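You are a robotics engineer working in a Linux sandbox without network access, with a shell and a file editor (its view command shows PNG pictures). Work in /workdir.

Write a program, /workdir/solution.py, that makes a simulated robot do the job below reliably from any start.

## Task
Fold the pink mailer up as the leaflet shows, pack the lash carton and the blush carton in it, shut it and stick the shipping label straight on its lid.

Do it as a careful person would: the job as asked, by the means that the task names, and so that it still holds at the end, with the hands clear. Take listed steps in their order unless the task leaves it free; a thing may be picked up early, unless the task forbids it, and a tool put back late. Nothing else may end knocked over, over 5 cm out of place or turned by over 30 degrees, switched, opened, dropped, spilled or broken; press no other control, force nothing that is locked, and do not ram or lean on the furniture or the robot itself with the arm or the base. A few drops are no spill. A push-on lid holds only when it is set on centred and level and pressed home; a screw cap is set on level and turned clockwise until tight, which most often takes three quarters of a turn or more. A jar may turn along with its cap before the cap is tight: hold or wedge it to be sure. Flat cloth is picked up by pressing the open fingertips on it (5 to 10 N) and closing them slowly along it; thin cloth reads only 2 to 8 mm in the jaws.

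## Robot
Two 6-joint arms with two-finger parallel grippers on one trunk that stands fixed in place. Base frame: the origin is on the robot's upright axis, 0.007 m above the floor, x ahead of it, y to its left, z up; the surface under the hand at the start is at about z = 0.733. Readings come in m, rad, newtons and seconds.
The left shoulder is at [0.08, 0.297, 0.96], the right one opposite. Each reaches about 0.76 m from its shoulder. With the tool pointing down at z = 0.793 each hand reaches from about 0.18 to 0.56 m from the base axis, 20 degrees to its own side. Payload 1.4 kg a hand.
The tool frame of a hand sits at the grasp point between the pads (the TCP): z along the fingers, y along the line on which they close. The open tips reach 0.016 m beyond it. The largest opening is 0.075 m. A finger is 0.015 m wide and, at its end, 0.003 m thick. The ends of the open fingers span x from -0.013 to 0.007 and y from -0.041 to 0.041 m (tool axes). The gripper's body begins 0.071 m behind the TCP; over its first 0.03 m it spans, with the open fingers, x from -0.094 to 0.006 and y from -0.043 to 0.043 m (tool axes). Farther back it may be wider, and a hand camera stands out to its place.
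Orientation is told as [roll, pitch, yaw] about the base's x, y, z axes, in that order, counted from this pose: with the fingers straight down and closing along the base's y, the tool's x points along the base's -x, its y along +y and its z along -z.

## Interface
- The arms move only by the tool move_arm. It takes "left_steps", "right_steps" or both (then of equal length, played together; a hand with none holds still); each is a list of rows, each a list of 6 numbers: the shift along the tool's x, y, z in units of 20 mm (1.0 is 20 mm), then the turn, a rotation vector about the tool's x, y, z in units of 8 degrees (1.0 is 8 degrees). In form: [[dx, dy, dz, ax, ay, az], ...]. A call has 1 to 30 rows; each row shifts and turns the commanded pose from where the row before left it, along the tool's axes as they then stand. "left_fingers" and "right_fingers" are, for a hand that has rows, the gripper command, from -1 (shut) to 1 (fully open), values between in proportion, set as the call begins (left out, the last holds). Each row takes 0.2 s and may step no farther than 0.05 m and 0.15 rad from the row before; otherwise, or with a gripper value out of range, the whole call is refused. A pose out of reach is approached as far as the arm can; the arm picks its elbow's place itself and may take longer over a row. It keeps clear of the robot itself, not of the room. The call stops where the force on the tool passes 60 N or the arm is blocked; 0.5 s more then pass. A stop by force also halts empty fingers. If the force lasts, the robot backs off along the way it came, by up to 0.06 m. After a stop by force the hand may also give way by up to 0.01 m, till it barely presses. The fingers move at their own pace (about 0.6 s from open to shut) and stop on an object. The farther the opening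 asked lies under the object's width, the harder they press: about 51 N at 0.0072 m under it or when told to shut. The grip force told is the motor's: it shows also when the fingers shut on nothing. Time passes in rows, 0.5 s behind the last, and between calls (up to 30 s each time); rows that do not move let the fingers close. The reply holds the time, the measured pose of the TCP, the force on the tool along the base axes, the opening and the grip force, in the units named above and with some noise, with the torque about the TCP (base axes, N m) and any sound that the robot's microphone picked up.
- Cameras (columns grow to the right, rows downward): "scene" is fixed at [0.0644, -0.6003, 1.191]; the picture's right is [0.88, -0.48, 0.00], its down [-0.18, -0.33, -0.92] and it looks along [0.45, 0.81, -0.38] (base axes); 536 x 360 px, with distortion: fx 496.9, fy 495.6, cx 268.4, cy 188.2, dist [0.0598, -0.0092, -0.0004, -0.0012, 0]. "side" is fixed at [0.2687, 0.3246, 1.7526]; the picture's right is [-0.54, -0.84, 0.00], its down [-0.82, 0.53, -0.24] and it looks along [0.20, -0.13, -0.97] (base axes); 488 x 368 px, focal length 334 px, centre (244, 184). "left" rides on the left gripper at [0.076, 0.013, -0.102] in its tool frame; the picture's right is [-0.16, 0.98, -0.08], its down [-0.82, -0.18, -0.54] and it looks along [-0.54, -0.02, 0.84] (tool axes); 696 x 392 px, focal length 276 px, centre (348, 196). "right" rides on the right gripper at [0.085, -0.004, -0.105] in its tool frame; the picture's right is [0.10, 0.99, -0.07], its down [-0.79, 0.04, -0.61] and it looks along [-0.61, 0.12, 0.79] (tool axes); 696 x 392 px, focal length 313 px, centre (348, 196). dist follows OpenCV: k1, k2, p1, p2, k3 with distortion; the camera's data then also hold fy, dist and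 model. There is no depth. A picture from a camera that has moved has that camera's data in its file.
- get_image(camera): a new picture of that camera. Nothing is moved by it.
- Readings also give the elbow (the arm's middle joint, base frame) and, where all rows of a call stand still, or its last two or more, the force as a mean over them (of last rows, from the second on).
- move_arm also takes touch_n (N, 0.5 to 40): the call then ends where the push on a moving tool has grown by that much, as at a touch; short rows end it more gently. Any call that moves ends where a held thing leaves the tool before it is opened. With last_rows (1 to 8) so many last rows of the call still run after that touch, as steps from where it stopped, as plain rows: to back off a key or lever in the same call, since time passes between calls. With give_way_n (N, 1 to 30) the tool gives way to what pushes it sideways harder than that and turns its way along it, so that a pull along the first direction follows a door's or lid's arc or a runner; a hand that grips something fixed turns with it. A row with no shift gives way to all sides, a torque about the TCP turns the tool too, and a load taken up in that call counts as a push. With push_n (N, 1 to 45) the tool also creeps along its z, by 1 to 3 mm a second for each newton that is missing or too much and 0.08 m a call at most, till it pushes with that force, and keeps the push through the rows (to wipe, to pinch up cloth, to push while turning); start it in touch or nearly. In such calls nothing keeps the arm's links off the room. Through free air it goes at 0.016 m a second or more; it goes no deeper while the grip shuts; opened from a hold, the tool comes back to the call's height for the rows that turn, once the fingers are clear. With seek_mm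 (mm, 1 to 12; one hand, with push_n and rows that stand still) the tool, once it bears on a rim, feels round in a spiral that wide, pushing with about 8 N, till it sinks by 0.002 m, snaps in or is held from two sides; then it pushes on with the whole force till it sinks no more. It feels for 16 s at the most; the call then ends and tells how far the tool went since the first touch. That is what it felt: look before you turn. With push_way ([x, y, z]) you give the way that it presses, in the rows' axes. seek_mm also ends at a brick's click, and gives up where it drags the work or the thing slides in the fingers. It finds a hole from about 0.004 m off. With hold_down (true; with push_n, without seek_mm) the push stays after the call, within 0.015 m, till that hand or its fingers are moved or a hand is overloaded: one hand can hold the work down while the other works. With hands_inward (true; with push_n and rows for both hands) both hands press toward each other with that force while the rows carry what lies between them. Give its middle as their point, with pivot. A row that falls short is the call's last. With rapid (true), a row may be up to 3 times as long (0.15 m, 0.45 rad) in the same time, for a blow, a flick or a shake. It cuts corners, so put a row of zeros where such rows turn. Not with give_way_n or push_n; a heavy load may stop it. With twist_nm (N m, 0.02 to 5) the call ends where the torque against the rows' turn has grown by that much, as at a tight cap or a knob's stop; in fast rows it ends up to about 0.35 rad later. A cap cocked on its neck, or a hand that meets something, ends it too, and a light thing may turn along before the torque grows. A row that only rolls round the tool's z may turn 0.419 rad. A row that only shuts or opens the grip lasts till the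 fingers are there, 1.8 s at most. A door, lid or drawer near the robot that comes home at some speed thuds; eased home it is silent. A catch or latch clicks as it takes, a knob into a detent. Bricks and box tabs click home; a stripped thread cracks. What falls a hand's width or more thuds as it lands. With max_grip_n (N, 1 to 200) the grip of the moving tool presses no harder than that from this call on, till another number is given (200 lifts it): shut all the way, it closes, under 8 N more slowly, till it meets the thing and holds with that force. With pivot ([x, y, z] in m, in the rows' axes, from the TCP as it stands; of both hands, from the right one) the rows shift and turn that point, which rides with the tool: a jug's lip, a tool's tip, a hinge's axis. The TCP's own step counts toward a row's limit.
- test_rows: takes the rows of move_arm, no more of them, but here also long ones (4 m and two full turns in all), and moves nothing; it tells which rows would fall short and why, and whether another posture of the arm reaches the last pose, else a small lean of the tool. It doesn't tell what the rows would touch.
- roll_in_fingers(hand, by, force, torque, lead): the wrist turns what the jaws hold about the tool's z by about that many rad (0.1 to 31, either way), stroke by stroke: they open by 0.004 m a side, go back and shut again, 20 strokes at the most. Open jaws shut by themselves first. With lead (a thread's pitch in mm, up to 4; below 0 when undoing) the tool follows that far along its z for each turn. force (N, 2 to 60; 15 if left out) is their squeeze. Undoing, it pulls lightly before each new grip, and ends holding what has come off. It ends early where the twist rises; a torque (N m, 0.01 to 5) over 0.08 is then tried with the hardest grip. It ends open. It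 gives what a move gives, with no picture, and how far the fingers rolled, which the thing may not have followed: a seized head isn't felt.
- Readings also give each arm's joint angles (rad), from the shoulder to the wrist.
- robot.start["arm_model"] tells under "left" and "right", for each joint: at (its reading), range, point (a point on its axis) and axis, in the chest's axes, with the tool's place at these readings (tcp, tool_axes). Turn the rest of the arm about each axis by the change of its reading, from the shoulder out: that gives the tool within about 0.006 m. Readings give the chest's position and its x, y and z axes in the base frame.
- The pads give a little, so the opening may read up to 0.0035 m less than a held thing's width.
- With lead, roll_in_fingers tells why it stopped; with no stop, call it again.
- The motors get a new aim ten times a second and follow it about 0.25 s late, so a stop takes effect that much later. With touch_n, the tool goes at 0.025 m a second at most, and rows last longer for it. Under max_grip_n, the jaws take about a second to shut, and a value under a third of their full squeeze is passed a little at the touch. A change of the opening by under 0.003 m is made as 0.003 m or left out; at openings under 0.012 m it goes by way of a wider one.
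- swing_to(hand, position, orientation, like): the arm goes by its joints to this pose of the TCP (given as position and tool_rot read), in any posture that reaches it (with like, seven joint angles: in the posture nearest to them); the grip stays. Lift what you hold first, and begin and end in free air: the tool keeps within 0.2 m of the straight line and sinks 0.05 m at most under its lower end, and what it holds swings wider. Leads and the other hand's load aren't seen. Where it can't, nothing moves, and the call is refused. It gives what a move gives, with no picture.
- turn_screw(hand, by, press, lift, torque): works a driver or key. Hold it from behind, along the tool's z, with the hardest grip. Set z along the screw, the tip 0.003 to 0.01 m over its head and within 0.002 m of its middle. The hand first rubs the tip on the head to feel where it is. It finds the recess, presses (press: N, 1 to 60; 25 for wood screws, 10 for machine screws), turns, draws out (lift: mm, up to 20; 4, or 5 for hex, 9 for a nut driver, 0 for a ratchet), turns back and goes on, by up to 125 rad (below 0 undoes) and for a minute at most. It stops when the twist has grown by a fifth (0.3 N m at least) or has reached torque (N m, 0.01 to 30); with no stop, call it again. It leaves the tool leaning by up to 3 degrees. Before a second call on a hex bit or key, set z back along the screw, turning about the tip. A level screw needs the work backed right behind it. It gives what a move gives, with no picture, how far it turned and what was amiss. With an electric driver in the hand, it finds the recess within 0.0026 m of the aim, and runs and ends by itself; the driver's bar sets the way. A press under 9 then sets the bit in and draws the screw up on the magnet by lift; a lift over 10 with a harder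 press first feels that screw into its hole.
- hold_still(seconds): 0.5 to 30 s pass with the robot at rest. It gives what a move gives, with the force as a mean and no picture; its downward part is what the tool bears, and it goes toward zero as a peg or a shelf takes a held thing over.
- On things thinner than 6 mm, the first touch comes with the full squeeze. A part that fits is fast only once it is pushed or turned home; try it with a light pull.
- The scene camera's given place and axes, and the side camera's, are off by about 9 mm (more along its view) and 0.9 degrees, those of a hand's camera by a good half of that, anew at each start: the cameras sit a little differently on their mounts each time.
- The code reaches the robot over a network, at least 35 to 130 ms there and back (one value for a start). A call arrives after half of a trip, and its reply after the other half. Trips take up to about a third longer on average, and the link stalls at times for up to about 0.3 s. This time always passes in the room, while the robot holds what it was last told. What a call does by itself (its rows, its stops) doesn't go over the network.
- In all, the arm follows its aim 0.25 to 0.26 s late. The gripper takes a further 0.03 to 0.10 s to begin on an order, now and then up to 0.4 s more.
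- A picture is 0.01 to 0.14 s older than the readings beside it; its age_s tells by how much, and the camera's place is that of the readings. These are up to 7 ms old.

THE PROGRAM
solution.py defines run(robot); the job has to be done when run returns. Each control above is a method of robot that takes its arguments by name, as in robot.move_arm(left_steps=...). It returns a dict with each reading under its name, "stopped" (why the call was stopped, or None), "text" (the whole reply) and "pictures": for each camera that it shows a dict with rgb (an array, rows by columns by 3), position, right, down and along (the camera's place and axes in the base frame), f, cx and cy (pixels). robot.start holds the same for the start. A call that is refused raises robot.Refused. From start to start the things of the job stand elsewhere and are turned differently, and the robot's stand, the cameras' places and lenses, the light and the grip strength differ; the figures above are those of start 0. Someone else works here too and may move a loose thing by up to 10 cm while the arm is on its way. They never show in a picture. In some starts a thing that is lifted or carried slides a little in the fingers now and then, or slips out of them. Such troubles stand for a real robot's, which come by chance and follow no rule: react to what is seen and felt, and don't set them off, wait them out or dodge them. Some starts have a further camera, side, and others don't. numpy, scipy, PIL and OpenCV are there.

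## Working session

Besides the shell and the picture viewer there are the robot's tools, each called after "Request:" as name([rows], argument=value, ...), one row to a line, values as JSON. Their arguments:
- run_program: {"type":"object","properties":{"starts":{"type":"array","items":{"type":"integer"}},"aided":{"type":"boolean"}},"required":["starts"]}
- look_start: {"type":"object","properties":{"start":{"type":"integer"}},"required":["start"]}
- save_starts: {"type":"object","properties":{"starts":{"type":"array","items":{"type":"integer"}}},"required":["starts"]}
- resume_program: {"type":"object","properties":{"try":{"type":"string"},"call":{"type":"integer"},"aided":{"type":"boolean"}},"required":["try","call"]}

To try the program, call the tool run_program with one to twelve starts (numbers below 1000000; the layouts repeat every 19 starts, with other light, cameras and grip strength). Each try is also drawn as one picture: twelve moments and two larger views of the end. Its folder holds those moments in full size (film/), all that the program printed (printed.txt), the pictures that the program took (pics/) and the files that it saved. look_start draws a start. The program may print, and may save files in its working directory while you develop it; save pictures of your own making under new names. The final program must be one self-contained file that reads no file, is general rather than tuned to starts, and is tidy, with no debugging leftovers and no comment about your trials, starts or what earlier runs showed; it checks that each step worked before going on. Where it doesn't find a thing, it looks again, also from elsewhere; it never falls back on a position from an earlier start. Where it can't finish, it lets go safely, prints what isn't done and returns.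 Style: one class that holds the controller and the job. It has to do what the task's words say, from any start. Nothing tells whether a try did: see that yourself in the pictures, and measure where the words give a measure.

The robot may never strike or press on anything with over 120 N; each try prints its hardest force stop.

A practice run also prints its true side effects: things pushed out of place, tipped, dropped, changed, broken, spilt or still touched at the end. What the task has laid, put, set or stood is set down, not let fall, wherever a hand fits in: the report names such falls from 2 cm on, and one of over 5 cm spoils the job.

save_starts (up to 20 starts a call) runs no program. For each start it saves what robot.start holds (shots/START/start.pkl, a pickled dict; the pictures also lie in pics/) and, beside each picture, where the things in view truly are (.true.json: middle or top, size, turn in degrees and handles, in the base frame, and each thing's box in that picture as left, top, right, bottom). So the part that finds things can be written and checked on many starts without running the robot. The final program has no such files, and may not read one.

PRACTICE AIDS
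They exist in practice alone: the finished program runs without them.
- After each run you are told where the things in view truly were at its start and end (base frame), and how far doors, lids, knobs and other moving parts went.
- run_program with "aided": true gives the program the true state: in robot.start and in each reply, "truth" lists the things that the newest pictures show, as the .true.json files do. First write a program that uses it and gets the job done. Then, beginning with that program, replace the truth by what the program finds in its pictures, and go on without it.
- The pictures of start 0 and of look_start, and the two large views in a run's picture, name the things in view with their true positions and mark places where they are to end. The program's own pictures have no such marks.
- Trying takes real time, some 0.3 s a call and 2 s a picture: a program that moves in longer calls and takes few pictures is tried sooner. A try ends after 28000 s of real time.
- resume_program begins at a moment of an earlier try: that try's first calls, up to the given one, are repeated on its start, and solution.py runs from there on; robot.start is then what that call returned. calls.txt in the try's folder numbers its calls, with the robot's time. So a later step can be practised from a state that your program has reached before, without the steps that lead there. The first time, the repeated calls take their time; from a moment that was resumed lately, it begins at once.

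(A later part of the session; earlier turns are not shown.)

```bash
cd /workdir && cat src/h_job.py
```

```text
    # ---------------------------------------------------------------- the job, stage by stage

    def survey(self):
        self.look_round(self.calibrate())
        self.find_label()
        self.plan_places(); dprint({k: v[:2, 3].round().tolist() for k, v in self.places.items()}, self.corner[:2, 3])

    def lay_out(self):
        self.clear_room()
        self.locate(SIDE)
        self.bring_blank()

    def raise_walls(self):
        angles = self.angles
        if max(angles["front"], angles["back"]) < 12:
            self.bring_blank()
            self.bend_back_wall(self.places["walls"])
            self.locate(["left"], {"back": 22, "left back ear": 22})
            require(angles["back"] >= 12, "the back wall stayed flat")
        if angles["front"] < 20:
            self.raise_front_wall()
        else:
            self.take_front_wall("right", partial(self.on_front_wall, "right", max(40, angles["front"])))
        self.crease_front_wall()
        self.raise_back_wall()
        self.leave_front_wall("right")
        self.locate(SIDE, {"front": 61, "back": 90, "lid": -32, "left back ear": -41, "right back ear": -41, "left front ear": 16})
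        require(angles["front"] > 40 and angles["back"] > 70, "a wall sprang back too far")

    def build_side(self, hand):
        angles, outer, inner = self.angles, hand + " outer", hand + " inner"
        self.hold_front_wall(OTHER[hand], self.places[hand])
        self.locate([hand])
        self.heard = []
        if angles[outer] < 75:
            for berth, wall in product((0, 4, 8), ("back", "front")):
                if angles[f"{hand} {wall} ear"] < 68:
                    self.fold_ear(hand, wall, berth)
                    self.locate([hand], {f"{hand} {wall} ear": 85})
            require(min(angles[hand + " back ear"], angles[hand + " front ear"]) >= 62, "an ear sprang back too far")
            if angles[outer] < 28:
                if not self.rolled:
                    self.right_back_wall(hand)
                self.lift_side(hand)
                self.locate([hand], {outer: 44, inner: 0})
                require(angles[outer] >= 28, "the outer wall stayed down")
            self.roll_side(hand)
            self.lock_side(hand)
        for tries in range(3):
            self.locate([hand], {outer: 90, inner: 86})
            require(angles[outer] >= 75, "the inner wall did not lock")
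            self.press_ridge(hand)
            if self.clicked() or tries == 2:
                break
            self.lock_side(hand, above=True)
        self.leave_front_wall(OTHER[hand])
        self.locate(SIDE, {outer: 90, inner: 90})
        require(angles[outer] >= 75, "the side came open again")
        loose = set(self.loose_creases()) | {hand + " top"}
        self.rolled.add(hand)
        angles.update(dict.fromkeys(loose - set(self.loose_creases()), 90))

    def pack(self):
        self.move(right=[self.near("right", (-260, -80, 150), slant(20, 25), slant(90, -120))])
        shifts = dict.fromkeys(CARTONS, 0)
        for _ in range(12):
            self.look_into_tray()
            name = next((name for name in CARTONS if self.jut(name) > 1 + 1.5 * shifts[name]), None)
            if name is None:
                return self.locate(SIDE)
            if self.in_tray(self.cartons[name][0]):
                self.shift_carton(name)
                shifts[name] += 1
            else:
                self.bring_carton(name)
        raise RuntimeError("a carton is not in its place in the tray")

    def bend_flaps(self, hand):
        """Folds the lid's wing on a hand's side; the right hand then creases the tuck flap too."""
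        angles, wing = self.angles, hand + " wing"
        self.hold_front_wall(OTHER[hand], self.places["lid"] if hand == "left" else None)
        self.locate([hand])
        if angles[wing] < 40:
            self.turn_wing(hand)
        for least in (85, 83, 80):
            if angles[wing] < least:
                self.fold_wing(hand)
                self.locate([hand], {wing: 85})
        require(angles[wing] >= 80, "the wing sprang back too far")
        if hand == "right":
            self.fold_tuck(hand)
        self.leave_front_wall(OTHER[hand])
        self.locate(SIDE, {"lid": 0, "tuck": 44} if hand == "right" else ())
        require(hand == "left" or angles["tuck"] > 25, "the tuck flap sprang back too far")

    def shut(self):
        if self.angles["lid"] < 30:
            self.lower_lid()
            self.locate(SIDE, {"lid": 43, "tuck": self.angles["tuck"]})
        if self.angles["lid"] < 66:
            self.tuck_in()
            self.locate(SIDE, {"lid": 88, "tuck": 90})
            require(self.angles["lid"] >= 66, "the tuck flap did not stay in")
        self.press_lid()
        self.angles["tuck"] = 90
        self.locate(SIDE, {"lid": 90})
        require(self.angles["lid"] > 87.5, "the lid is not home")

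    def stick_label(self):
        if not self.label_on_lid():
            self.lay_label(*self.take_label())
            require(self.label_on_lid(), "the label does not lie straight on the lid")

    def label_on_lid(self):
        views = self.look_from(left=self.on_top("left", 25, 0, 70))
        label = self.trace_label(views, self.box @ pose((0, 0, LID_TOP)), hidden=-99); cartons(self); dprint('on lid', label is not None and ((invert(self.box) @ label)[:2, 3], wrap(yaw_of(label) - yaw_of(self.box)) / DEG))
        self.move(speed=220, left=[self.stand_by("left")])
        return label is not None and abs(wrap(yaw_of(label) - yaw_of(self.box))) < 8 * DEG

    def back_off(self):
        """Puts back what a hand carries, lets go of the mailer and takes both hands clear."""
        for hand in sorted(SIDE, key=lambda name: -self.load[name][0, 2]):
            with suppress(RuntimeError):
                if hand in self.way_back:
                    self.move(speed=100, **{hand: self.rise(hand, 90) + self.way_back.pop(hand)})
            with suppress(RuntimeError):
                here = self.tip(hand)
                self.move(fingers={hand: min(75, self.opening(hand) + 30)}, **{hand: [(here, SLACK)] * 3})
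                self.move(**{hand: [(here @ pose((0, 0, -45)), SLACK)]})
            with suppress(RuntimeError):
                self.move(**{hand: self.rise(hand)})
            with suppress(RuntimeError):
                self.move(**{hand: [self.stand_by(hand)]})

    def stages(self):
        return {"finding the things": self.survey,
                "laying the blank out": self.lay_out,
                "raising the front and back walls": self.raise_walls,
                "folding the right side": partial(self.build_side, "right"),
                "folding the left side": partial(self.build_side, "left"),
                "packing the cartons": self.pack,
                "folding the left wing": partial(self.bend_flaps, "left"),
                "folding the right wing and the tuck flap": partial(self.bend_flaps, "right"),
                "shutting the lid": self.shut,
                "sticking the label on": self.stick_label}

    def attempt(self, name, stage):
        """Does a stage; after a trouble it backs off, sees how things stand and tries again. Tells whether it worked."""
        for tries in range(4):
            try:
                if tries and self.places:
                    self.locate(SIDE, self.angles)
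                stage()
                return True
            except (RuntimeError, self.robot.Refused) as trouble:
                print(f"Trouble while {name}: {trouble}."); troubled(self)
                self.back_off()
        return False

    def work(self):
        stages = self.stages()
        for index, (name, stage) in enumerate(stages.items()):
            if not self.attempt(name, stage):
                print("Not done: " + ", ".join(list(stages)[index:]) + ".")
                return
        print("The mailer is folded, packed, shut and labelled.")
```

```bash
cd /workdir && for r in 307 332 328; do echo "== $r"; grep -E "== state|TROUBLE" runs/125_start$r/out.txt | cut -c1-120; done
```

```text
== 307
== state 32 cal
== state 78 placed
== state 136 walls
== state 269 rside
TROUBLE build_side:1891 the inner wall did not lock
TROUBLE lock_side:1502 <build_side:1888 the jaws did not get astride the side wall
TROUBLE grip_card:1249 <take_front_wall:1343 <hold_front_wall:1403 <build_side:1872 the right hand missed the front wall
TROUBLE grip_card:1249 <take_front_wall:1343 <hold_front_wall:1403 <build_side:1872 the right hand missed the front wall
== 332
== state 32 cal
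== state 116 placed
== state 173 walls
== state 306 rside
TROUBLE build_side:1891 the inner wall did not lock
TROUBLE grip_card:1249 <take_front_wall:1343 <hold_front_wall:1403 <build_side:1872 the right hand missed the front wall
TROUBLE grip_card:1249 <take_front_wall:1343 <hold_front_wall:1403 <build_side:1872 the right hand missed the front wall
TROUBLE grip_card:1249 <take_front_wall:1343 <hold_front_wall:1403 <build_side:1872 the right hand missed the front wall
== 328
== state 32 cal
== state 111 placed
== state 170 walls
== state 252 rside
TROUBLE build_side:1891 the inner wall did not lock
TROUBLE lock_side:1502 <build_side:1888 the jaws did not get astride the side wall
== state 402 lside
== state 531 packed
== state 564 wing1
== state 601 tuck
TROUBLE press_lid:1634 <shut:1944 the lid did not go down
== state 656 shut
== state 683 label
```

```bash
cd /workdir && H='lbe|lfe|llw|rlw|l|t|liw|low|lwt' W=200 ./x.sh 125_start307 180 270
```

```text
180 astride r[2 -3 2] w34.0 box[0 0 0] -0 bw=82 fw=87 rbe=87 rfe=88
182 pulled r[-4 2 7] w4.3 box[1 1 0] -1 bw=92 fw=86 rbe=90 rfe=88
184 by r[2 -1 0] w66.3 box[0 0 0] -1 bw=92 fw=85 rbe=87 rfe=88
186 lifted l[-1 -4 -5] w2.7 box[12 -14 43] -4 tilt7 bw=88 fw=39 rbe=86 rfe=88
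187 at r[1 0 1] w66.3 box[12 -14 43] -4 tilt7 bw=88 fw=39 rbe=86 rfe=88
189 pinch r[-9 2 4] w2.1 l[0 -8 -9] w2.1 box[11 -11 4] -3 tilt3 bw=87 fw=90 rbe=86 rfe=88 riw=3 row=32 rwt=3
190 up r[9 3 -3] w2.1 l[0 -7 -7] w2.1 box[10 -10 10] -2 tilt6 bw=87 fw=92 rbe=90 rfe=90 row=90 rwt=3
192 off r[0 1 -2] w30.1 l[-2 -8 -9] w2.1 box[11 -12 2] -3 tilt1 bw=85 fw=87 rbe=87 rfe=90 row=44
198 under r[2 3 3] w0.0 box[5 -1 2] 0 tilt1 bw=85 fw=87 rbe=87 rfe=90 row=44
199 up r[-6 3 7] w0.0 box[5 -1 1] 0 tilt1 bw=85 fw=87 rbe=90 rfe=90 row=90 rwt=3
200 open r[-10 3 4] w63.9 box[5 -1 1] 0 tilt1 bw=85 fw=87 rbe=90 rfe=90 riw=7 row=90 rwt=10
201 55 r[1 -2 0] w63.9 box[5 -1 0] 0 bw=85 fw=87 rbe=90 rfe=90 riw=14 row=90 rwt=41
202 105 r[6 -2 -4] w58.0 box[5 -1 0] 0 bw=85 fw=87 rbe=89 rfe=90 riw=14 row=87 rwt=96
203 48 r[2 -6 -8] w48.1 box[5 -1 0] 0 bw=86 fw=87 rbe=90 rfe=89 riw=39 row=88 rwt=96
204 38 r[7 -11 -11] w37.6 box[5 -1 0] 0 bw=86 fw=87 rbe=89 rfe=89 riw=61 row=89 rwt=97
205 29 r[3 -11 -3] w29.0 box[4 -1 0] 0 bw=86 fw=87 rbe=90 rfe=89 riw=64 row=89 rwt=97
206 soft 24 r[1 -8 -3] w8.9 box[3 1 0] 1 bw=86 fw=86 rbe=90 rfe=90 riw=110 row=90 rwt=70
207 palm 15 r[-2 0 2] w14.9 box[3 1 0] 1 bw=86 fw=87 rbe=90 rfe=90 riw=109 row=90 rwt=70
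208 palm 10.5 r[-2 0 2] w10.9 box[3 1 0] 1 bw=86 fw=87 rbe=90 rfe=90 riw=109 row=90 rwt=69
209 pressed 14 r[-6 -4 -3] w11.1 box[3 1 0] 1 bw=86 fw=87 rbe=90 rfe=90 riw=109 row=90 rwt=69
210 pressed 22 r[-5 -5 -3] w10.9 box[3 1 0] 1 bw=86 fw=87 rbe=90 rfe=90 riw=109 row=90 rwt=70
211 pressed 30 r[-5 -8 -8] w11.2 box[3 1 0] 1 bw=86 fw=87 rbe=90 rfe=90 riw=109 row=90 rwt=70
220 6 r[5 -3 4] w0.0 box[-1 -0 0] 0 bw=86 fw=87 rbe=90 rfe=90 riw=109 row=90 rwt=70
221 15 r[3 -3 4] w0.0 box[-1 -0 0] 0 bw=86 fw=87 rbe=90 rfe=90 riw=108 row=90 rwt=70
222 25 r[5 -5 0] w0.0 box[-1 -0 0] 0 bw=86 fw=87 rbe=90 rfe=90 riw=108 row=90 rwt=70
223 off box[-1 -0 0] 0 bw=86 fw=87 rfe=90 riw=109 row=90 rwt=70
225 soft 24 r[-4 0 1] w8.9 box[-1 -1 0] -0 bw=86 fw=87 rbe=90 rfe=90 riw=110 row=90 rwt=70
226 palm 15 r[-3 0 3] w14.7 box[-1 -1 0] -0 bw=86 fw=87 rbe=90 rfe=90 riw=109 row=90 rwt=69
227 palm 10.5 r[-5 0 4] w10.6 box[-1 -1 0] -0 bw=86 fw=87 rbe=90 rfe=90 riw=109 row=90 rwt=69
228 pressed 14 r[-8 -4 -2] w10.9 box[-1 -1 0] -0 bw=86 fw=87 rbe=90 rfe=90 riw=109 row=90 rwt=70
229 pressed 22 r[-10 -5 -3] w10.9 box[-1 -1 0] -0 bw=86 fw=87 rbe=90 rfe=90 riw=109 row=90 rwt=70
230 pressed 30 r[-8 -7 -7] w10.8 box[-1 -1 0] -0 bw=86 fw=87 rbe=90 rfe=90 riw=109 row=90 rwt=70
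239 6 r[2 -5 3] w0.0 box[-1 -1 0] 0 bw=86 fw=87 rbe=90 rfe=90 riw=108 row=90 rwt=70
240 15 r[2 -3 4] w0.0 box[-1 -1 0] 0 bw=86 fw=87 rbe=90 rfe=90 riw=108 row=90 rwt=70
241 25 r[3 -5 2] w0.0 box[-1 -1 0] 0 bw=86 fw=87 rbe=90 rfe=90 riw=108 row=90 rwt=70
242 off box[-1 -1 0] 0 bw=86 fw=87 rfe=90 riw=108 row=90 rwt=70
244 soft 24 r[-4 0 1] w8.7 box[-1 -1 0] 0 bw=86 fw=87 rbe=90 rfe=90 riw=110 row=90 rwt=70
245 palm 15 r[-3 0 3] w14.7 box[-1 -1 0] 0 bw=86 fw=87 rbe=90 rfe=90 riw=109 row=90 rwt=69
246 palm 10.5 r[-5 1 3] w10.6 box[-1 -1 0] 0 bw=86 fw=87 rbe=90 rfe=90 riw=109 row=90 rwt=69
247 pressed 14 r[-9 -4 -3] w10.8 box[-1 -1 0] 0 bw=86 fw=87 rbe=90 rfe=90 riw=109 row=90 rwt=69
248 pressed 22 r[-9 -7 -4] w10.8 box[-1 -1 0] 0 bw=86 fw=87 rbe=90 rfe=90 riw=109 row=90 rwt=69
249 pressed 30 r[-9 -8 -7] w10.6 box[-1 -1 0] 0 bw=86 fw=87 rbe=90 rfe=90 riw=109 row=90 rwt=70
258 6 r[1 -3 4] w0.0 box[-1 -0 0] 1 bw=86 fw=87 rbe=90 rfe=90 riw=109 row=90 rwt=70
259 15 r[-1 -3 4] w0.0 box[-1 -1 0] 1 bw=86 fw=87 rbe=90 rfe=90 riw=108 row=90 rwt=70
260 25 r[2 -4 1] w0.0 box[-1 -1 0] 1 bw=86 fw=87 rbe=90 rfe=90 riw=108 row=90 rwt=70
261 off box[-1 -1 0] 1 bw=86 fw=87 rfe=90 riw=108 row=90 rwt=70
== state 269 rside
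```

```bash
cd /workdir && for r in 332 328 308 310 311 321 323 324 336 338 341; do echo "== $r"; grep -E "\] (105|29|soft|palm 10|pressed|25 )|heard|TROUBLE" runs/125_start$r/out.txt | H='lbe|lfe|llw|rlw|l|t|rbe|rfe' W=130 ./y.sh | sed -E 's/ box\[[^]]*\] -?[0-9]+//' | head -${N:-16}; done 2>&1 | head -150
```

```text
== 332
239 105 r[5 -1 -2] w57.8 bw=86 fw=87 riw=20 row=86 rwt=92
242 29 r[-2 -15 -3] w30.1 bw=86 fw=87 riw=62 row=90 rwt=98
243 soft 24 r[-2 -10 -3] w8.8 bw=86 fw=86 riw=109 row=90 rwt=71
245 palm 10.5 r[-5 1 3] w11.0 bw=86 fw=87 riw=109 row=90 rwt=69
246 pressed 14 r[-10 -5 -1] w11.2 bw=86 fw=87 riw=109 row=90 rwt=69
247 pressed 22 r[-10 -8 -2] w11.2 bw=86 fw=87 riw=109 row=90 rwt=70
248 pressed 30 r[-11 -9 -4] w11.2 bw=86 fw=87 riw=109 row=90 rwt=70
259 25 r[-2 -3 5] w0.0 bw=86 fw=87 riw=108 row=90 rwt=70
262 soft 24 r[-4 1 1] w8.8 bw=86 fw=87 riw=110 row=90 rwt=70
264 palm 10.5 r[-5 -2 0] w11.0 bw=86 fw=87 riw=109 row=90 rwt=69
265 pressed 14 r[-10 -7 -1] w11.3 bw=86 fw=87 riw=109 row=90 rwt=69
266 pressed 22 r[-11 -8 -2] w11.2 bw=86 fw=87 riw=109 row=90 rwt=69
267 pressed 30 r[-12 -10 -2] w11.2 bw=86 fw=87 riw=109 row=90 rwt=70
278 25 r[2 -2 2] w0.0 bw=86 fw=87 riw=108 row=90 rwt=70
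281 soft 24 r[-5 -3 0] w8.8 bw=86 fw=87 riw=110 row=90 rwt=70
283 palm 10.5 r[-5 -3 1] w11.0 bw=86 fw=87 riw=109 row=90 rwt=69
== 328
225 105 r[5 2 1] w58.5 bw=85 fw=86 riw=22 row=85 rwt=88
228 29 r[0 -8 1] w29.0 bw=86 fw=86 riw=63 row=90 rwt=98
229 soft 24 r[0 -7 0] w8.6 bw=86 fw=85 riw=107 row=90 rwt=73
231 palm 10.5 r[-3 0 2] w10.8 bw=86 fw=86 riw=101 row=90 rwt=79
 ! 232 337.1 ['heard: click, click']
232 pressed 14 r[-6 -2 0] w10.8 bw=88 fw=86 riw=97 row=90 rwt=84
243 25 r[2 -1 5] w0.0 bw=88 fw=86 riw=92 row=90 rwt=87
303 105 l[-3 1 0] w58.0 fw=89 liw=18 low=83 lwt=90 riw=92 row=90 rwt=87
306 29 l[2 -10 -1] w29.3 bw=89 fw=89 liw=61 low=90 lwt=99 riw=92 row=90 rwt=87
307 soft 24 l[4 -8 -1] w11.7 bw=89 fw=89 liw=107 low=90 lwt=69 riw=92 row=90 rwt=87
310 palm 10.5 l[5 1 1] w10.6 bw=89 fw=89 liw=108 low=90 lwt=70 riw=92 row=90 rwt=87
311 pressed 14 l[10 3 5] w11.0 bw=89 fw=89 liw=108 low=90 lwt=70 riw=92 row=90 rwt=87
312 pressed 22 l[10 -1 -3] w10.8 bw=89 fw=89 liw=109 low=90 lwt=70 riw=92 row=90 rwt=87
313 pressed 30 l[12 -1 -3] w10.6 bw=89 fw=89 liw=109 low=90 lwt=70 riw=92 row=90 rwt=87
TROUBLE build_side:1891 the inner wall did not lock
350 29 l[16 19 47] w36.9 fw=88 liw=112 low=86 riw=89 row=90 rwt=91
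== 308
260 105 r[3 -1 -1] w57.7 bw=89 fw=86 riw=25 row=85 rwt=89
263 29 r[-1 -11 -5] w29.2 bw=89 fw=86 riw=68 row=89 rwt=94
264 soft 24 r[0 -10 -6] w8.9 bw=89 fw=85 riw=107 row=90 rwt=74
266 palm 10.5 r[-1 -3 -3] w10.7 bw=89 fw=86 riw=102 row=90 rwt=78
 ! 267 394.5 ['heard: click, click']
267 pressed 14 r[-3 -4 1] w10.7 bw=89 fw=86 riw=92 row=90 rwt=89
278 25 r[5 -1 4] w0.0 bw=89 fw=86 riw=90 row=90 rwt=89
338 105 l[-3 -2 -2] w58.1 fw=90 liw=15 low=86 lwt=94 riw=90 row=90 rwt=89
341 29 l[2 -10 -2] w29.2 bw=89 fw=90 liw=61 low=90 lwt=99 riw=90 row=90 rwt=89
342 soft 24 l[2 -7 -3] w8.9 bw=89 fw=90 liw=106 low=90 lwt=74 riw=90 row=90 rwt=89
344 palm 10.5 l[5 1 2] w11.1 bw=89 fw=90 liw=99 low=90 lwt=80 riw=90 row=90 rwt=89
 ! 345 503.6 ['heard: click, click']
345 pressed 14 l[6 -8 -5] w11.1 bw=89 fw=90 liw=98 low=90 lwt=83 riw=90 row=90 rwt=89
356 25 l[0 -7 -3] w0.0 bw=89 fw=90 liw=93 low=90 lwt=86 riw=90 row=90 rwt=89
== 310
236 105 r[5 -1 -2] w58.2 bw=88 fw=86 riw=20 row=86 rwt=91
240 29 r[-1 -13 -3] w27.8 bw=88 fw=86 riw=67 row=89 rwt=95
241 soft 24 r[-3 -9 -4] w8.6 bw=88 fw=85 riw=106 row=90 rwt=74
243 palm 10.5 r[-6 1 3] w10.7 bw=88 fw=86 riw=101 row=90 rwt=78
 ! 244 367.2 ['heard: click, click']
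244 pressed 14 r[-6 -2 0] w10.6 bw=88 fw=86 riw=95 row=90 rwt=85
256 25 r[4 -3 3] w0.0 bw=88 fw=86 riw=92 row=90 rwt=88
317 105 l[-1 -4 -2] w57.6 fw=90 liw=18 low=84 lwt=91 riw=92 row=90 rwt=87
320 29 l[4 -11 -2] w29.0 bw=89 fw=90 liw=62 low=89 lwt=98 riw=92 row=90 rwt=87
321 soft 24 l[4 -9 -3] w8.6 bw=89 fw=90 liw=107 low=90 lwt=73 riw=92 row=90 rwt=87
323 palm 10.5 l[7 0 2] w10.9 bw=89 fw=90 liw=100 low=90 lwt=80 riw=92 row=90 rwt=87
 ! 324 481.9 ['heard: click, click']
324 pressed 14 l[9 -7 -6] w10.7 bw=89 fw=90 liw=96 low=90 lwt=84 riw=92 row=90 rwt=87
335 25 l[0 -4 -1] w0.0 bw=89 fw=90 liw=94 low=90 lwt=86 riw=92 row=90 rwt=87
TROUBLE press_lid:1634 <shut:1944 the lid did not go down
TROUBLE press_lid:1634 <shut:1944 the lid did not go down
== 311
233 105 r[3 -1 2] w57.8 bw=87 fw=86 riw=23 row=83 rwt=87
236 29 r[-2 -11 -2] w28.9 bw=87 fw=86 riw=63 row=89 rwt=98
237 soft 24 r[-2 -9 -3] w8.9 bw=87 fw=86 riw=105 row=90 rwt=75
 ! 239 361.0 ['heard: click, click']
239 palm 10.5 r[-4 -2 0] w11.0 bw=87 fw=86 riw=100 row=90 rwt=80
249 25 r[3 -4 3] w0.0 bw=88 fw=86 riw=92 row=90 rwt=87
309 105 l[-2 -1 0] w57.9 fw=90 liw=17 low=84 lwt=91 riw=92 row=90 rwt=87
312 29 l[3 -9 0] w29.1 bw=88 fw=90 liw=60 low=90 lwt=99 riw=92 row=90 rwt=87
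313 soft 24 l[4 -7 -1] w8.9 bw=88 fw=90 liw=107 low=90 lwt=73 riw=92 row=90 rwt=87
 ! 314 469.1 ['heard: click, click']
315 palm 10.5 l[6 -5 1] w11.0 bw=89 fw=89 liw=99 low=90 lwt=81 riw=92 row=90 rwt=87
325 25 l[-1 -8 -2] w0.0 bw=89 fw=90 liw=92 low=90 lwt=87 riw=92 row=90 rwt=87
TROUBLE shut:1943 the tuck flap did not stay in
TROUBLE shut:1943 the tuck flap did not stay in
TROUBLE shut:1943 the tuck flap did not stay in
TROUBLE shut:1943 the tuck flap did not stay in
== 321
199 105 r[8 -2 -1] w58.2 bw=88 fw=91 riw=19 row=86 rwt=92
202 29 r[-1 -8 0] w27.4 bw=88 fw=91 riw=64 row=89 rwt=98
203 soft 24 r[-2 -6 0] w8.8 bw=88 fw=90 riw=106 row=90 rwt=74
205 palm 10.5 r[-4 -1 2] w10.8 bw=88 fw=90 riw=100 row=90 rwt=79
 ! 206 333.6 ['heard: click, click']
206 pressed 14 r[-5 -4 -3] w10.7 bw=88 fw=90 riw=94 row=90 rwt=86
217 25 r[3 -5 0] w0.0 bw=88 fw=90 riw=92 row=90 rwt=87
277 105 l[-7 -3 -2] w57.9 fw=90 liw=13 low=86 lwt=94 riw=92 row=90 rwt=87
280 29 l[3 -12 -3] w29.2 bw=89 fw=90 liw=60 low=90 lwt=99 riw=92 row=90 rwt=87
281 soft 24 l[3 -7 -3] w8.9 tilt1 bw=89 fw=90 liw=107 low=90 lwt=74 riw=92 row=90 rwt=87
283 palm 10.5 l[6 -1 1] w11.0 bw=89 fw=90 liw=100 low=90 lwt=79 riw=92 row=90 rwt=87
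 ! 284 443.8 ['heard: click, click']
284 pressed 14 l[8 -8 -6] w11.0 bw=89 fw=89 liw=97 low=90 lwt=83 riw=92 row=90 rwt=87
295 25 l[2 -7 -4] w0.0 bw=89 fw=89 liw=92 low=90 lwt=87 riw=92 row=90 rwt=87
== 323
199 105 r[3 0 1] w57.6 bw=87 fw=86 riw=22 row=84 rwt=89
202 29 r[0 -11 -4] w27.6 bw=87 fw=86 riw=72 row=89 rwt=92
203 soft 24 r[-1 -9 -5] w8.9 bw=87 fw=86 riw=106 row=90 rwt=74
205 palm 10.5 r[-4 -3 -2] w10.8 bw=87 fw=86 riw=102 row=90 rwt=78
 ! 206 302.2 ['heard: click, click']
206 pressed 14 r[-7 -4 0] w10.8 bw=88 fw=86 riw=97 row=90 rwt=84
217 25 r[1 -4 3] w0.0 bw=88 fw=86 riw=93 row=90 rwt=87
277 105 l[-3 -4 1] w57.6 fw=90 liw=15 low=83 lwt=91 riw=92 row=90 rwt=87
280 29 l[2 -16 -1] w29.3 bw=89 fw=90 liw=60 low=90 lwt=99 riw=92 row=90 rwt=87
281 soft 24 l[2 -14 -2] w8.6 bw=89 fw=89 liw=107 low=90 lwt=74 riw=92 row=90 rwt=87
 ! 283 408.9 ['heard: click, click']
283 palm 10.5 l[4 -3 3] w10.8 bw=89 fw=89 liw=100 low=90 lwt=80 riw=92 row=90 rwt=87
293 25 l[0 -7 -2] w0.0 bw=89 fw=89 liw=93 low=90 lwt=86 riw=92 row=90 rwt=87
 lash [-421. 94. 9.] 64 0 blush [-508. -18. 8.] -49 0 shipping [314. 44. 75.] 25 0
 lash [28. 5. 12.] 0 0 blush [-508. -18. 8.] -49 0 shipping [314. 44. 75.] 25 0
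 lash [33. 5. 12.] 0 0 blush [-42. 0. 11.] 90 0 shipping [314. 44. 75.] 25 0
== 324
258 105 r[4 -1 -1] w57.8 bw=84 fw=86 riw=27 row=86 rwt=86
261 29 r[0 -10 -2] w28.9 bw=85 fw=86 riw=68 row=89 rwt=94
262 soft 24 r[-5 -7 -2] w14.3 bw=85 fw=86 riw=104 row=90 rwt=70
263 soft 36 r[-3 -8 -2] w8.8 bw=85 fw=86 riw=108 row=90 rwt=72
265 palm 10.5 r[-5 -1 2] w10.5 bw=85 fw=86 riw=106 row=90 rwt=73
 ! 266 370.1 ['heard: click, click']
266 pressed 14 r[-7 -4 0] w10.9 bw=87 fw=86 riw=99 row=90 rwt=81
277 25 r[2 -5 3] w0.0 bw=88 fw=86 riw=94 row=90 rwt=86
337 105 l[-2 0 2] w57.8 fw=90 liw=18 low=82 lwt=90 riw=94 row=90 rwt=86
340 29 l[4 -10 0] w29.2 bw=88 fw=90 liw=62 low=89 lwt=98 riw=94 row=90 rwt=86
341 soft 24 l[8 -10 0] w15.6 bw=88 fw=90 liw=99 low=90 lwt=73 riw=94 row=90 rwt=86
342 soft 36 l[4 -8 0] w8.8 bw=88 fw=90 liw=106 low=90 lwt=74 riw=94 row=90 rwt=86
344 palm 10.5 l[7 -3 1] w10.9 bw=88 fw=90 liw=102 low=90 lwt=78 riw=94 row=90 rwt=86
 ! 345 481.1 ['heard: click, click']
345 pressed 14 l[11 -8 -5] w10.9 bw=89 fw=90 liw=99 low=90 lwt=82 riw=94 row=90 rwt=86
356 25 l[0 -4 -2] w0.0 bw=89 fw=90 liw=93 low=90 lwt=86 riw=94 row=90 rwt=86
== 336
231 105 r[3 -1 0] w58.1 bw=87 fw=87 riw=24 row=84 rwt=88
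235 29 r[-2 -11 -8] w28.1 bw=87 fw=87 riw=72 row=89 rwt=92
236 soft 24 r[-2 -9 -8] w9.0 bw=87 fw=87 riw=107 row=90 rwt=73
238 palm 10.5 r[-4 -4 -5] w10.9 bw=87 fw=86 riw=101 row=90 rwt=79
 ! 239 357.0 ['heard: click, click']
239 pressed 14 r[-9 -5 0] w10.5 bw=88 fw=86 riw=92 row=90 rwt=88
251 25 r[-1 -4 6] w0.0 bw=88 fw=87 riw=91 row=90 rwt=88
312 105 l[-3 -2 -2] w58.1 fw=90 liw=14 low=86 lwt=94 riw=91 row=90 rwt=88
315 29 l[3 -14 -2] w29.3 bw=89 fw=90 liw=60 low=90 lwt=99 riw=91 row=90 rwt=88
316 soft 24 l[4 -10 -3] w8.6 bw=89 fw=90 liw=106 low=90 lwt=74 riw=91 row=90 rwt=88
 ! 318 471.7 ['heard: click, click']
318 palm 10.5 l[6 0 1] w10.9 bw=89 fw=90 liw=100 low=90 lwt=80 riw=91 row=90 rwt=88
328 25 l[-1 -4 0] w0.0 bw=89 fw=90 liw=92 low=90 lwt=88 riw=91 row=90 rwt=88
== 338
240 105 r[5 2 -4] w57.9 bw=87 fw=87 riw=25 row=87 rwt=92
243 29 r[-1 -9 -7] w29.5 bw=87 fw=86 riw=67 row=89 rwt=95
244 soft 24 r[1 -8 -8] w8.8 bw=87 fw=86 riw=106 row=90 rwt=74
```

```bash
cd /workdir && cat dev/e35.py mk.py; sed -n 1,200p dev/devlib.py | cut -c1-220 | head -90; grep -n "CARD =" src/a_head.py; sed -n '/^PANELS/,/^}/p' src/a_head.py | cut -c1-200 | head -30
```

```text
LOWB=[]
def experiment(j,tag):
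    self=j; hand='right'
    def st(t):
        T=invert(j.box)@j.tip(hand); status(j,f"{t} y{T[1,3]:.0f} z{T[2,3]:.0f} p{np.arctan2(T[1,2],-T[2,2])/DEG:.0f} M{(j.box[:3,:3].T@j.reading[hand+'_torque'])[0]:.2f} g{j.reading[hand+'_finger_force']:.0f}",hand)
    def astride(z, press, y=24, pitch=0.9, at=-30):
        return self.near(hand, (-97, y, z), (0, pitch, -1), push=(0, 0, -press), at=(-95, at, 66) if press else None)
    self.move(fingers={hand:16},squeeze=200,**{hand:[self.goal[hand]]*2+[astride(21,0)]*2}); st('pitched')
    for w,s in ((0,3),(10.5,7),(10.5,200)):
        self.move(fingers={hand:w},squeeze=s,**{hand:[astride(21,0)]*3}); st(f'shut {w} {s}')
        if s<200: self.move(fingers={hand:16},squeeze=200,**{hand:[astride(21,0)]*2})
    for p in (4,10,16,22):
        self.move(**{hand:[astride(17,p)]*2}); st(p)
    self.move(**{hand:[astride(17,0)]}); st(0)
    self.let_go(hand, (0, -45, 85), 40); st('off')
# mk.py run call : make a kept state for any call of a run
import sys,pickle,glob,numpy as np
run='runs/'+sys.argv[1]; n=int(sys.argv[2])
L=pickle.load(open(run+'/log.pkl','rb'))
fs=[f for f in sorted(glob.glob(run+'/state_*.pkl'),key=lambda f:int(f.split('state_')[1].split('_')[0])) if int(f.split('state_')[1].split('_')[0])<n]
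first=open(run+'/out.txt').readline()
_,tag,d=pickle.load(open(fs[-1] if fs else first.split()[1],'rb'))
for name,k,r,st in L:
    if r.get('n',0)<=n and st:
        d.update({a:b for a,b in pickle.loads(st).items() if b is not None}); has='load' in pickle.loads(st)
        if 'left_position' in r: d['reading']={k:v for k,v in r.items() if k!='pictures'}
if not has: d['load']={h:(g[1]*[[0,0,1],[1,1,0]] if g[1][0,2]<-12 else g[1]) for h,g in d['goal'].items()}
pickle.dump((n,sys.argv[3] if len(sys.argv)>3 else tag,d),open(f'{run}/state_{n}_mid.pkl','wb')); print(d['reading']['time'],d['load'])
FAILS=5

# ======================= development only =======================
import pickle, time, os, sys, traceback
np.set_printoptions(precision=1,suppress=True,linewidth=220)
_f=None; _p=print
def dprint(*a,**k):
    global _f
    if not os.path.basename(os.getcwd())[:3].isdigit(): return _p(*a,**k)
    if _f is None: _f=open('out.txt','w')
    _p(*a,**k,file=_f,flush=True)
class Rec:
    def __init__(s,robot):
        s.rep=None; s.opt={}; s.r=robot; s.start=robot.start; s.Refused=robot.Refused; s.log=[('start',{},robot.start,None)]; s.job=None; s.n=0; s.T={}; s.upd(robot.start)
    def upd(s,r):
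        s.fresh={t['name']:t for t in r.get('truth') or []}; s.T.update(s.fresh)
    def __getattr__(s,name):
        def f(**k):
            r=getattr(s.r,name)(**k); s.n+=1; s.upd(r); q=dict(r); q['n']=s.n
            if q.get('pictures') and not s.rep: q['pictures']={c:{**p,'rgb':cv2.imencode('.png',p['rgb'])[1]} for c,p in q['pictures'].items()}
            s.log.append((name,k,q,pickle.dumps({a:getattr(s.job,a,None) for a in('aim','goal','box','angles','trim','load','held','rolled','cartons','label','way_back','adrift')}) if s.job else None))
            e=[l for l in r['text'].split('\n') if l and not l.startswith(('left_','right_','chest','time','taken','stops so')) and 'joints allow' not in l]
            if e and name!='test_rows': dprint('   !',s.n,r.get('time'),e)
            return r
        return f
    def save(s): pickle.dump(s.log,open('log.pkl','wb'))
TRUE_NAME={k:'pink mailer '+{'front':'front wall','back':'back wall','tuck':'tuck flap'}.get(k,k).replace('outer','outer wall').replace('inner','inner wall').replace('top','wall top').replace('wing','lid wing') for k in 
def true_angles(T): return {k:T[n]['now'] for k,n in TRUE_NAME.items() if n in T}
BENT={}
def bent(j,h,g):
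    a=np.linalg.norm(to_rotvec(g[:3,:3]))/DEG
    if a>2: BENT[h[0]]=max(BENT.get(h[0],0),round(a))
def snap(j,*a,**k):
    if j.robot.rep: j.robot.rep.snap(*a,**k)
def short(n): return ''.join(w[0] for w in n.split()[2:])
def true_box(T):
    m=T['pink mailer']; y=m['yaw']*DEG
    for n in('outer wall',):
        a,b=T.get('pink mailer right '+n),T.get('pink mailer left '+n)
        if a and b and 'pivot' in a: d=np.array(a['pivot'])-b['pivot']; y=np.arctan2(d[1],d[0])
    return level_pose(*(np.array(m['centre'])*1e3-[0,0,1.35]),y)
def status(j,tag='',*hands):
    R=j.robot; s=f'[{R.n} {j.reading["time"]}] {tag}'
    for h in hands: s+=f' {h[0]}{(j.box[:3,:3].T@(j.tip(h)-j.goal[h][0])[:3,3]).round()+0} F{(j.box[:3,:3].T@j.force(h)).round()} w{j.opening(h):.1f}'
    if 'pink mailer' in R.fresh and j.box is not None:
        d=invert(j.box)@getattr(j,'gauge',BASE)@true_box(R.fresh); s+=f' box{d[:3,3].round()} {yaw_of(d)/DEG:.0f}'+(f' tilt{R.fresh["pink mailer"]["tilt"]}' if R.fresh["pink mailer"]["tilt"] else '')
    s+=' '+' '.join(f"{short(n)}={t['now']:.0f}" for n,t in sorted(R.fresh.items()) if 'now' in t and abs(t['now'])>2.5)
    if BENT: s+=f' BENT{BENT}'; BENT.clear()
    if R.rep: s+=' | '+' '.join(f'{k}:{f:.0f}'.replace(' ','_') for k,f in R.rep.touch.items() if f>.3); R.rep.touch={}
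    dprint(s.replace('.  ',' ').replace('. ',' ').replace('.]',']').replace('  ',' '))
def keep(j,tag):
    d={k:v for k,v in j.__dict__.items() if k not in('robot',)}; d['reading']={k:v for k,v in d['reading'].items() if k!='pictures'}
    if j.robot.rep: return j.robot.opt.get('nokeep') or pickle.dump((j.robot.rep.state(),d),open(f'/workdir/st/{tag}.pkl','wb'))
    pickle.dump((j.robot.n,tag,d),open(f'state_{j.robot.n}_{tag}.pkl','wb')); dprint('== state',j.robot.n,tag)
def make_job(robot):
    """fresh job, or the kept state that matches a resumed moment"""
    import glob
    R=Rec(robot)
    if robot.start.get('time',1)==0: j=MailerJob(R); R.job=j; return j,None
    st=robot.start; late=st['text'].startswith('taken')
    if late: st=robot.hold_still(seconds=.5)
    for f in sorted(glob.glob('/workdir/runs/*/state_*.pkl'),reverse=True):
        n,tag,d=pickle.load(open(f,'rb')); r=d['reading']
        if f.split('/')[-2].split('_')[1]==os.getcwd().split('_')[-1] and abs(r['time']-st['time'])<.25+3*late and all(np.abs(np.array(r[k])-st[k]).max()<.003 for k in('left_position','right_position')):
            j=MailerJob.__new__(MailerJob); j.__dict__.update(d); upgrade(j); j.robot=R; j.reading=st; R.job=j; R.n=n; dprint('resumed',f); return j,tag
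    raise Exception('no state '+str({k:v for k,v in st.items() if k in ('time','left_position','right_position')}))
def rpy(r,p,y): return Rotation.from_euler('xyz',[r,p,y],degrees=True).as_matrix()@DOWN
def run(robot):
    j,tag=make_job(robot)
    try: experiment(j,tag)
    except Exception: dprint(' <'.join(f'{f.name}:{f.lineno}' for f in traceback.extract_tb(sys.exc_info()[2])[:0:-1]),repr(sys.exc_info()[1])[:150])
    finally: j.robot.save()
def replay(run):
    """job (from the run's or its parent's kept state) and its views"""
    import glob
    L=pickle.load(open(run+'/log.pkl','rb')); fs=sorted(glob.glob(run+'/state_*.pkl'),key=lambda f:int(f.split('state_')[1].split('_')[0]))
    first=open(run+'/out.txt').readline()
    if first.startswith('resumed'): fs=[first.split()[1]]
    j=MailerJob.__new__(MailerJob); j.__dict__.update(pickle.load(open(fs[0],'rb'))[2]); V=[]; T={}
    for name,k,r,st in L:
        if 'left_position' in r: j.reading=r
        if st: j.__dict__.update(pickle.loads(st))
        fresh={t['name']:t for t in r.get('truth') or []}; T={**T,**fresh}
        if name=='get_image':
            c=k['camera']; v=dict(r['pictures'][c],name=c,n=r['n'],T=T,fresh=fresh,reading=j.reading,box=j.box,angles=getattr(j,'angles',None)); v['rgb']=cv2.imdecode(v['rgb'],1)
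            if c in SIDE: v.update(joints=j.read_joints(c),eye=j.tool(c)@j.mount[c])
            else: v['eye']=j.fixed_eye[c]
            V.append(v)
    return j,V,L
def dirn(lean,az): return np.array([np.sin(lean*DEG)*np.cos(az*DEG),np.sin(lean*DEG)*np.sin(az*DEG),-np.cos(lean*DEG)])
63:CARD = 2.7
PANELS = {
    "floor": (None, (0, 0), 0, [(-98.2, -56.5), (98.2, -56.5), (98.2, 56.5), (-98.2, 56.5)]),
    "front": ("floor", (0, -1), 56.5, [(95, -56.5), (-95, -56.5), (-95, -119.4), (95, -119.4)]),
    "back": ("floor", (0, 1), 56.5, [(-95, 56.5), (95, 56.5), (95, 119.4), (-95, 119.4)]),
    "lid": ("back", (0, 1), 119.4, [(-87.2, 119.4), (87.2, 119.4), (87.2, 229.2), (-87.2, 229.2)]),
    "tuck": ("lid", (0, 1), 229.2, [(-82, 229.2), (82, 229.2), (82, 270), (76, 281), (66, 286),
                                    (-66, 286), (-76, 281), (-82, 270)]),
    **{f"{side} {name}": (parent.format(side), (-sign, 0), crease, [(-sign * x, y) for x, y in corners])
       for side, sign in SIDE.items() for name, parent, crease, corners in (
           ("front ear", "front", 95, [(95, -59.5), (95, -117.5), (123, -115.5), (147, -101.5), (147, -62.5)]),
           ("back ear", "back", 95, [(95, 59.5), (95, 117.5), (123, 115.5), (147, 101.5), (147, 62.5)]),
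           ("outer", "floor", 98.2, [(98.2, -58), (98.2, 58), (161.3, 58), (161.3, -58)]),
           ("top", "{} outer", 161.3, [(161.3, -53.6), (161.3, 53.6), (168, 53.6), (168, -53.6)]),
           ("inner", "{} top", 168, [(168, -53.6), (168, 53.6), (229, 51.3), (229, -51.3)]),
           ("wing", "lid", 87.2, [(87.2, 222.5), (87.2, 122), (98, 124.5), (110, 131.5), (121, 142.5),
                                  (131, 155), (140.3, 170), (140.3, 205)]))}}

# How far the creases that don't stay within 0 to 100 degrees may be found bent.
SWING = {"ear": (-56, 101), "lid": (-52, 93), "wing": (-12, 113), "tuck": (-12, 113)}


def require(condition, trouble):
    if not condition:
        raise RuntimeError(trouble)


def turn(axis, angle):
    """Rotation matrix about the x, y or z axis (0, 1, 2)."""
    c, s = np.cos(angle), np.sin(angle)
    i, j = (axis + 1) % 3, (axis + 2) % 3
```

```bash
cd /workdir && sed -n '/def lock_side/,/def press_ridge/p' src_v8/e_fold.py
```

```text
    def lock_side(self, hand, above=False):
        """Squeezes a side's inner wall against the outer one, rocking to lift its tabs over the floor, and presses them in."""
        def astride(z, gap, press, y=2, pitch=0.7, lean=0):
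            return self.near(hand, (-100 + gap / 2, y, z), (lean, pitch, -1), push=(0, 0, -press), at=(-95, -25, 63) if press > 10 else None)

        if above:
            self.move(fingers={hand: 44}, **{hand: [astride(90, 24, 0, -25), astride(18, 24, 0, -2)]})
        else:
            for gap, z, press in ((48, 39, 5), (38, 26, 5), (29, 17, 1)):
                self.move(fingers={hand: gap}, squeeze=200, **{hand: [astride(z, gap, press, 12 - gap / 2, 0.8 - gap / 200)]}); status(self, gap, hand)
        require(self.lag(hand)[2] < 22, "the jaws did not get astride the side wall")
        rocking = [astride(18, 24 - 14 * share, -1, -2, 0.66, 0.13 * np.sin(np.pi * share)) for share in np.linspace(-0.2, 1.1, 14).clip(0, 1)]
        for squeeze in (24, 36, 200, 200):
            if self.opening(hand) > 13:
                self.move(fingers={hand: 0}, squeeze=squeeze, **{hand: rocking}); status(self, f"soft {squeeze}", hand)
        if 6 < self.opening(hand) < 13:
            for width, squeeze, press in ((0, 7, 14), (0, 200, 12), (0, 7, 14), (12.5, 7, 16), (12.5, 7, 22)):
                if not self.clicked():
                    self.move(fingers={hand: width}, squeeze=squeeze, **{hand: [astride(12, 10, p) for p in (2, 2, 4, press, press, press, 2)]}); status(self, f"pressed {press}", hand)
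        self.move(**{hand: [astride(14, 10, 0)]})
        self.let_go(hand, (0, -20, 90), 40)

    def press_ridge(self, hand):
```

```bash
cd /workdir && cat > t100.py <<'E'
import pickle,glob,re,sys
for run in sorted(glob.glob('runs/125_*'))+sorted(glob.glob('runs/119_*')):
    txt=open(run+'/out.txt').read()
    calls=[(int(m.group(1)),m.group(2),m.group(3)) for m in re.finditer(r'^\[(\d+) [\d.]+\] (soft \d+) ([lr])',txt,re.M)]
    L=pickle.load(open(run+'/log.pkl','rb')); by={r.get('n'):r for _,_,r,_ in L}
    out=[]
    for n,tag,h in calls[:4]:
        side={'l':'left','r':'right'}[h]; s=''
        for k in (n,n+1):
            T={t['name']:t for t in by[k].get('truth') or []}
            g=lambda x:T.get('pink mailer '+x,{}).get('now',float('nan'))
            a,b,c=g(side+' outer wall'),g(side+' wall top'),g(side+' inner wall')
            s+=f' {b:.1f}/{a+b+c-90:.1f}'
        out.append(f"{h}{tag[5:]} w{by[n][side+'_gripper_width']*1e3:.1f} g{by[n][side+'_finger_force']:.0f}"+s)
    print(run[5:],' | '.join(out))
E
python3 t100.py
```

```text
125_start307 r24 w8.9 g21 70.4/180.0 69.5/178.6 | r24 w8.9 g36 70.2/180.0 69.4/178.6 | r24 w8.7 g32 70.3/180.0 69.4/178.7 | l24 w8.9 g24 69.9/180.0 70.4/173.6
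125_start308 r24 w8.9 g32 73.6/180.4 77.2/178.9 | l24 w8.9 g20 74.4/180.0 79.4/178.8
125_start310 r24 w8.6 g35 74.3/180.2 77.4/178.8 | l24 w8.6 g33 73.3/180.1 79.4/179.0
125_start311 r24 w8.9 g22 75.1/180.2 79.6/178.8 | l24 w8.9 g21 73.4/180.0 80.4/178.9
125_start321 r24 w8.8 g27 73.8/180.1 78.4/178.9 | l24 w8.9 g20 73.5/180.1 78.6/178.9
125_start323 r24 w8.9 g25 74.0/180.1 76.6/178.8 | l24 w8.6 g33 73.5/180.1 79.9/178.9
125_start324 r24 w14.3 g20 70.2/174.4 71.6/180.0 | r36 w8.8 g32 71.6/180.0 72.3/178.9 | l24 w15.6 g20 73.0/171.9 74.0/180.0 | l36 w8.8 g30 74.0/180.0 77.3/178.9
125_start328 r24 w8.6 g34 72.9/180.5 78.2/178.9 | l24 w11.7 g20 69.1/176.6 69.6/176.8 | l24 w8.8 g22 69.6/180.0 66.3/173.7
125_start332 r24 w8.8 g20 70.9/180.0 69.4/178.6 | r24 w8.8 g24 69.8/180.1 69.3/178.6 | r24 w8.8 g30 69.8/180.0 69.4/178.6 | l24 w8.5 g34 61.0/180.0 54.2/173.6
125_start336 r24 w9.0 g21 73.1/180.1 78.3/178.9 | l24 w8.6 g32 74.5/180.1 79.5/178.9
125_start338 r24 w8.8 g30 74.0/180.5 77.6/178.9 | l24 w8.6 g38 74.2/180.1 80.4/178.9
125_start341 r24 w8.7 g34 72.8/180.1 77.1/178.9 | l24 w8.7 g34 72.4/180.0 77.2/178.9
119_start304 r24 w8.8 g25 70.2/180.1 80.0/180.3 | l24 w10.6 g20 69.6/177.2 69.5/178.0
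119_start306 r24 w8.8 g26 73.4/180.2 74.2/180.3 | l24 w9.0 g20 74.1/180.0 80.6/180.2
119_start307 r24 w8.9 g24 68.9/180.0 68.9/180.0 | r24 w8.7 g21 62.7/180.1 62.8/180.0 | r24 w8.5 g35 61.4/180.0 61.6/180.0 | r24 w8.7 g22 60.6/180.0 61.0/180.0
119_start308 r24 w8.9 g30 77.3/180.5 78.8/180.5 | l24 w8.9 g23 77.1/180.1 79.3/180.0
119_start309 r24 w10.3 g24 69.3/178.0 69.3/178.4 | l24 w14.3 g21 71.8/173.0 79.4/180.1 | l36 w8.9 g28 79.4/180.1 80.7/180.1
119_start310 r24 w9.0 g21 74.4/180.0 79.3/180.4 | l24 w8.6 g37 73.4/180.1 74.2/180.1
119_start311 r24 w8.7 g34 71.2/180.5 71.3/180.4 | r24 w8.9 g23 65.9/180.2 66.3/180.1 | r24 w8.8 g22 59.6/180.0 60.8/180.0
119_start312 r24 w8.8 g20 71.2/180.0 79.8/180.3 | l24 w9.7 g20 69.2/178.7 80.3/180.0
119_start313 r24 w8.8 g24 70.3/180.1 80.1/180.7 | l24 w8.8 g24 70.2/180.1 80.6/180.5
119_start315 r24 w8.9 g22 74.7/180.0 81.1/180.0 | l24 w8.6 g35 74.8/180.3 75.8/180.6
119_start318 r24 w11.0 g21 69.6/177.3 69.2/177.7 | r24 w10.2 g30 69.7/177.9 69.4/178.5 | l24 w14.5 g21 70.7/173.7 73.7/180.2 | l36 w8.8 g32 73.7/180.2 80.0/180.5
119_start321 r24 w8.7 g33 72.6/180.0 73.4/180.1 | l24 w8.9 g21 72.9/180.1 80.6/180.0
```

```bash
cd /workdir && for r in 121 122 123 124; do echo == $r; cat runs/${r}_start307/out.txt | H='lbe|lfe|llw|rlw|l|t|rbe|rfe|row' W=130 ./y.sh | sed -E 's/ box\[[^]]*\] -?[0-9]+//' | head -24; done
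```

```text
== 121
resumed /workdir/runs/119_start307/state_195_mid.pkl
196 pitched y6 z16 p42 M-0.09 r[-4 -16 -8] w9.3 bw=83 fw=85 riw=111 rwt=69
197 8 y5 z10 p42 M-0.04 r[-7 -17 -6] w9.2 bw=82 fw=85 riw=112 rwt=68
198 14 y6 z11 p42 M-0.29 r[-9 -16 -5] w9.2 bw=82 fw=85 riw=111 rwt=69
199 20 y6 z12 p42 M-0.49 r[-10 -16 -4] w9.2 bw=82 fw=84 riw=111 rwt=69
200 26 y4 z9 p42 M-0.71 r[-8 -18 -7] w9.2 bw=82 fw=84 riw=110 rwt=70
203 0 y7 z10 p42 M-0.07 r[-4 -15 -10] w9.3 bw=83 fw=84 riw=110 rwt=70
204 off y0 z105 p45 M0.02 r[3 -2 -5] w40.2 bw=82 fw=85 riw=66 rwt=40
== 122
resumed /workdir/runs/119_start307/state_195_mid.pkl
196 pitched y34 z31 p49 M-0.10 r[-4 2 5] w15.9 bw=82 fw=86 riw=108 rwt=62
197 shut y36 z31 p50 M0.02 r[-3 4 7] w8.5 bw=82 fw=85 riw=115 rwt=65
198 8 y36 z33 p51 M0.03 r[-5 4 19] w8.5 bw=82 fw=85 riw=115 rwt=65
199 14 y37 z34 p52 M0.07 r[-7 5 20] w8.5 bw=82 fw=85 riw=115 rwt=65
200 20 y37 z32 p53 M0.11 r[-8 5 18] w8.9 bw=82 fw=85 riw=115 rwt=65
201 26 y36 z24 p52 M-0.11 r[-7 4 10] w8.7 bw=82 fw=85 riw=114 rwt=65
203 0 y38 z27 p52 M0.16 r[-3 6 11] w8.5 bw=82 fw=85 riw=114 rwt=66
205 off y-17 z95 p49 M0.01 r[0 1 -1] w39.6 bw=82 fw=86 riw=68 rwt=39
== 123
resumed /workdir/runs/119_start307/state_195_mid.pkl
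196 pitched y28 z24 p49 M-0.09 g1 r[-5 1 4] w15.9 bw=82 fw=86 riw=109 rwt=63
197 6 y28 z24 p49 M-0.43 g1 r[-7 1 10] w15.9 bw=82 fw=86 riw=101 rwt=72
198 14 y29 z25 p50 M-0.90 g0 r[-9 2 11] w15.9 bw=82 fw=86 riw=100 rwt=73
199 4 y29 z24 p50 M-0.39 g1 r[-6 2 10] w16.1 bw=82 fw=86 riw=100 rwt=73
200 shut y29 z24 p50 M-1.11 g21 r[-6 2 10] w13.7 bw=82 fw=86 riw=104 rwt=70
201 8 y29 z24 p50 M-0.76 g7 r[-7 2 10] w13.9 bw=82 fw=85 riw=104 rwt=70
202 14 y30 z25 p50 M-0.51 g7 r[-8 3 11] w13.9 bw=82 fw=85 riw=104 rwt=70
203 20 y29 z25 p50 M-1.37 g7 r[-9 2 11] w13.9 bw=82 fw=85 riw=104 rwt=70
204 26 y26 z20 p49 M-1.02 g7 r[-8 -1 6] w13.9 bw=82 fw=85 riw=104 rwt=70
206 0 y29 z23 p50 M-0.29 g7 r[-5 2 7] w13.9 bw=82 fw=85 riw=104 rwt=70
208 off y-24 z94 p49 M0.01 g0 r[-1 -1 -2] w39.8 bw=82 fw=86 riw=63 rwt=41
== 124
resumed /workdir/runs/119_start307/state_195_mid.pkl
196 pitched y19 z23 p41 M-0.10 g0 r[-6 -5 2] w15.9 bw=82 fw=86 riw=109 rwt=64
197 shut 0 3 y20 z23 p41 M0.07 g6 r[-5 -4 2] w9.2 bw=82 fw=86 riw=114 rwt=66
199 shut 10.5 7 y23 z24 p42 M-0.07 g1 r[-6 -1 3] w10.6 bw=82 fw=87 riw=113 rwt=65
201 shut 10.5 200 y23 z24 p42 M-0.01 g1 r[-5 -1 3] w10.3 bw=82 fw=87 riw=114 rwt=64
202 4 y19 z15 p41 M-0.11 g1 r[-6 -5 -2] w10.3 bw=82 fw=87 riw=115 rwt=65
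203 10 y19 z15 p41 M-0.39 g0 r[-8 -5 -2] w10.2 bw=82 fw=87 riw=111 rwt=69
204 16 y20 z15 p41 M-0.69 g0 r[-9 -4 -2] w10.2 bw=82 fw=87 riw=108 rwt=72
205 22 y18 z13 p41 M-0.91 g0 r[-8 -6 -4] w10.0 bw=83 fw=87 riw=102 rwt=78
206 0 y20 z14 p41 M-0.00 g0 r[-5 -4 -3] w10.2 bw=83 fw=87 riw=103 rwt=77
207 off y-21 z100 p42 M0.07 g0 r[-1 0 -2] w40.2 bw=83 fw=87 riw=103 rwt=76
```

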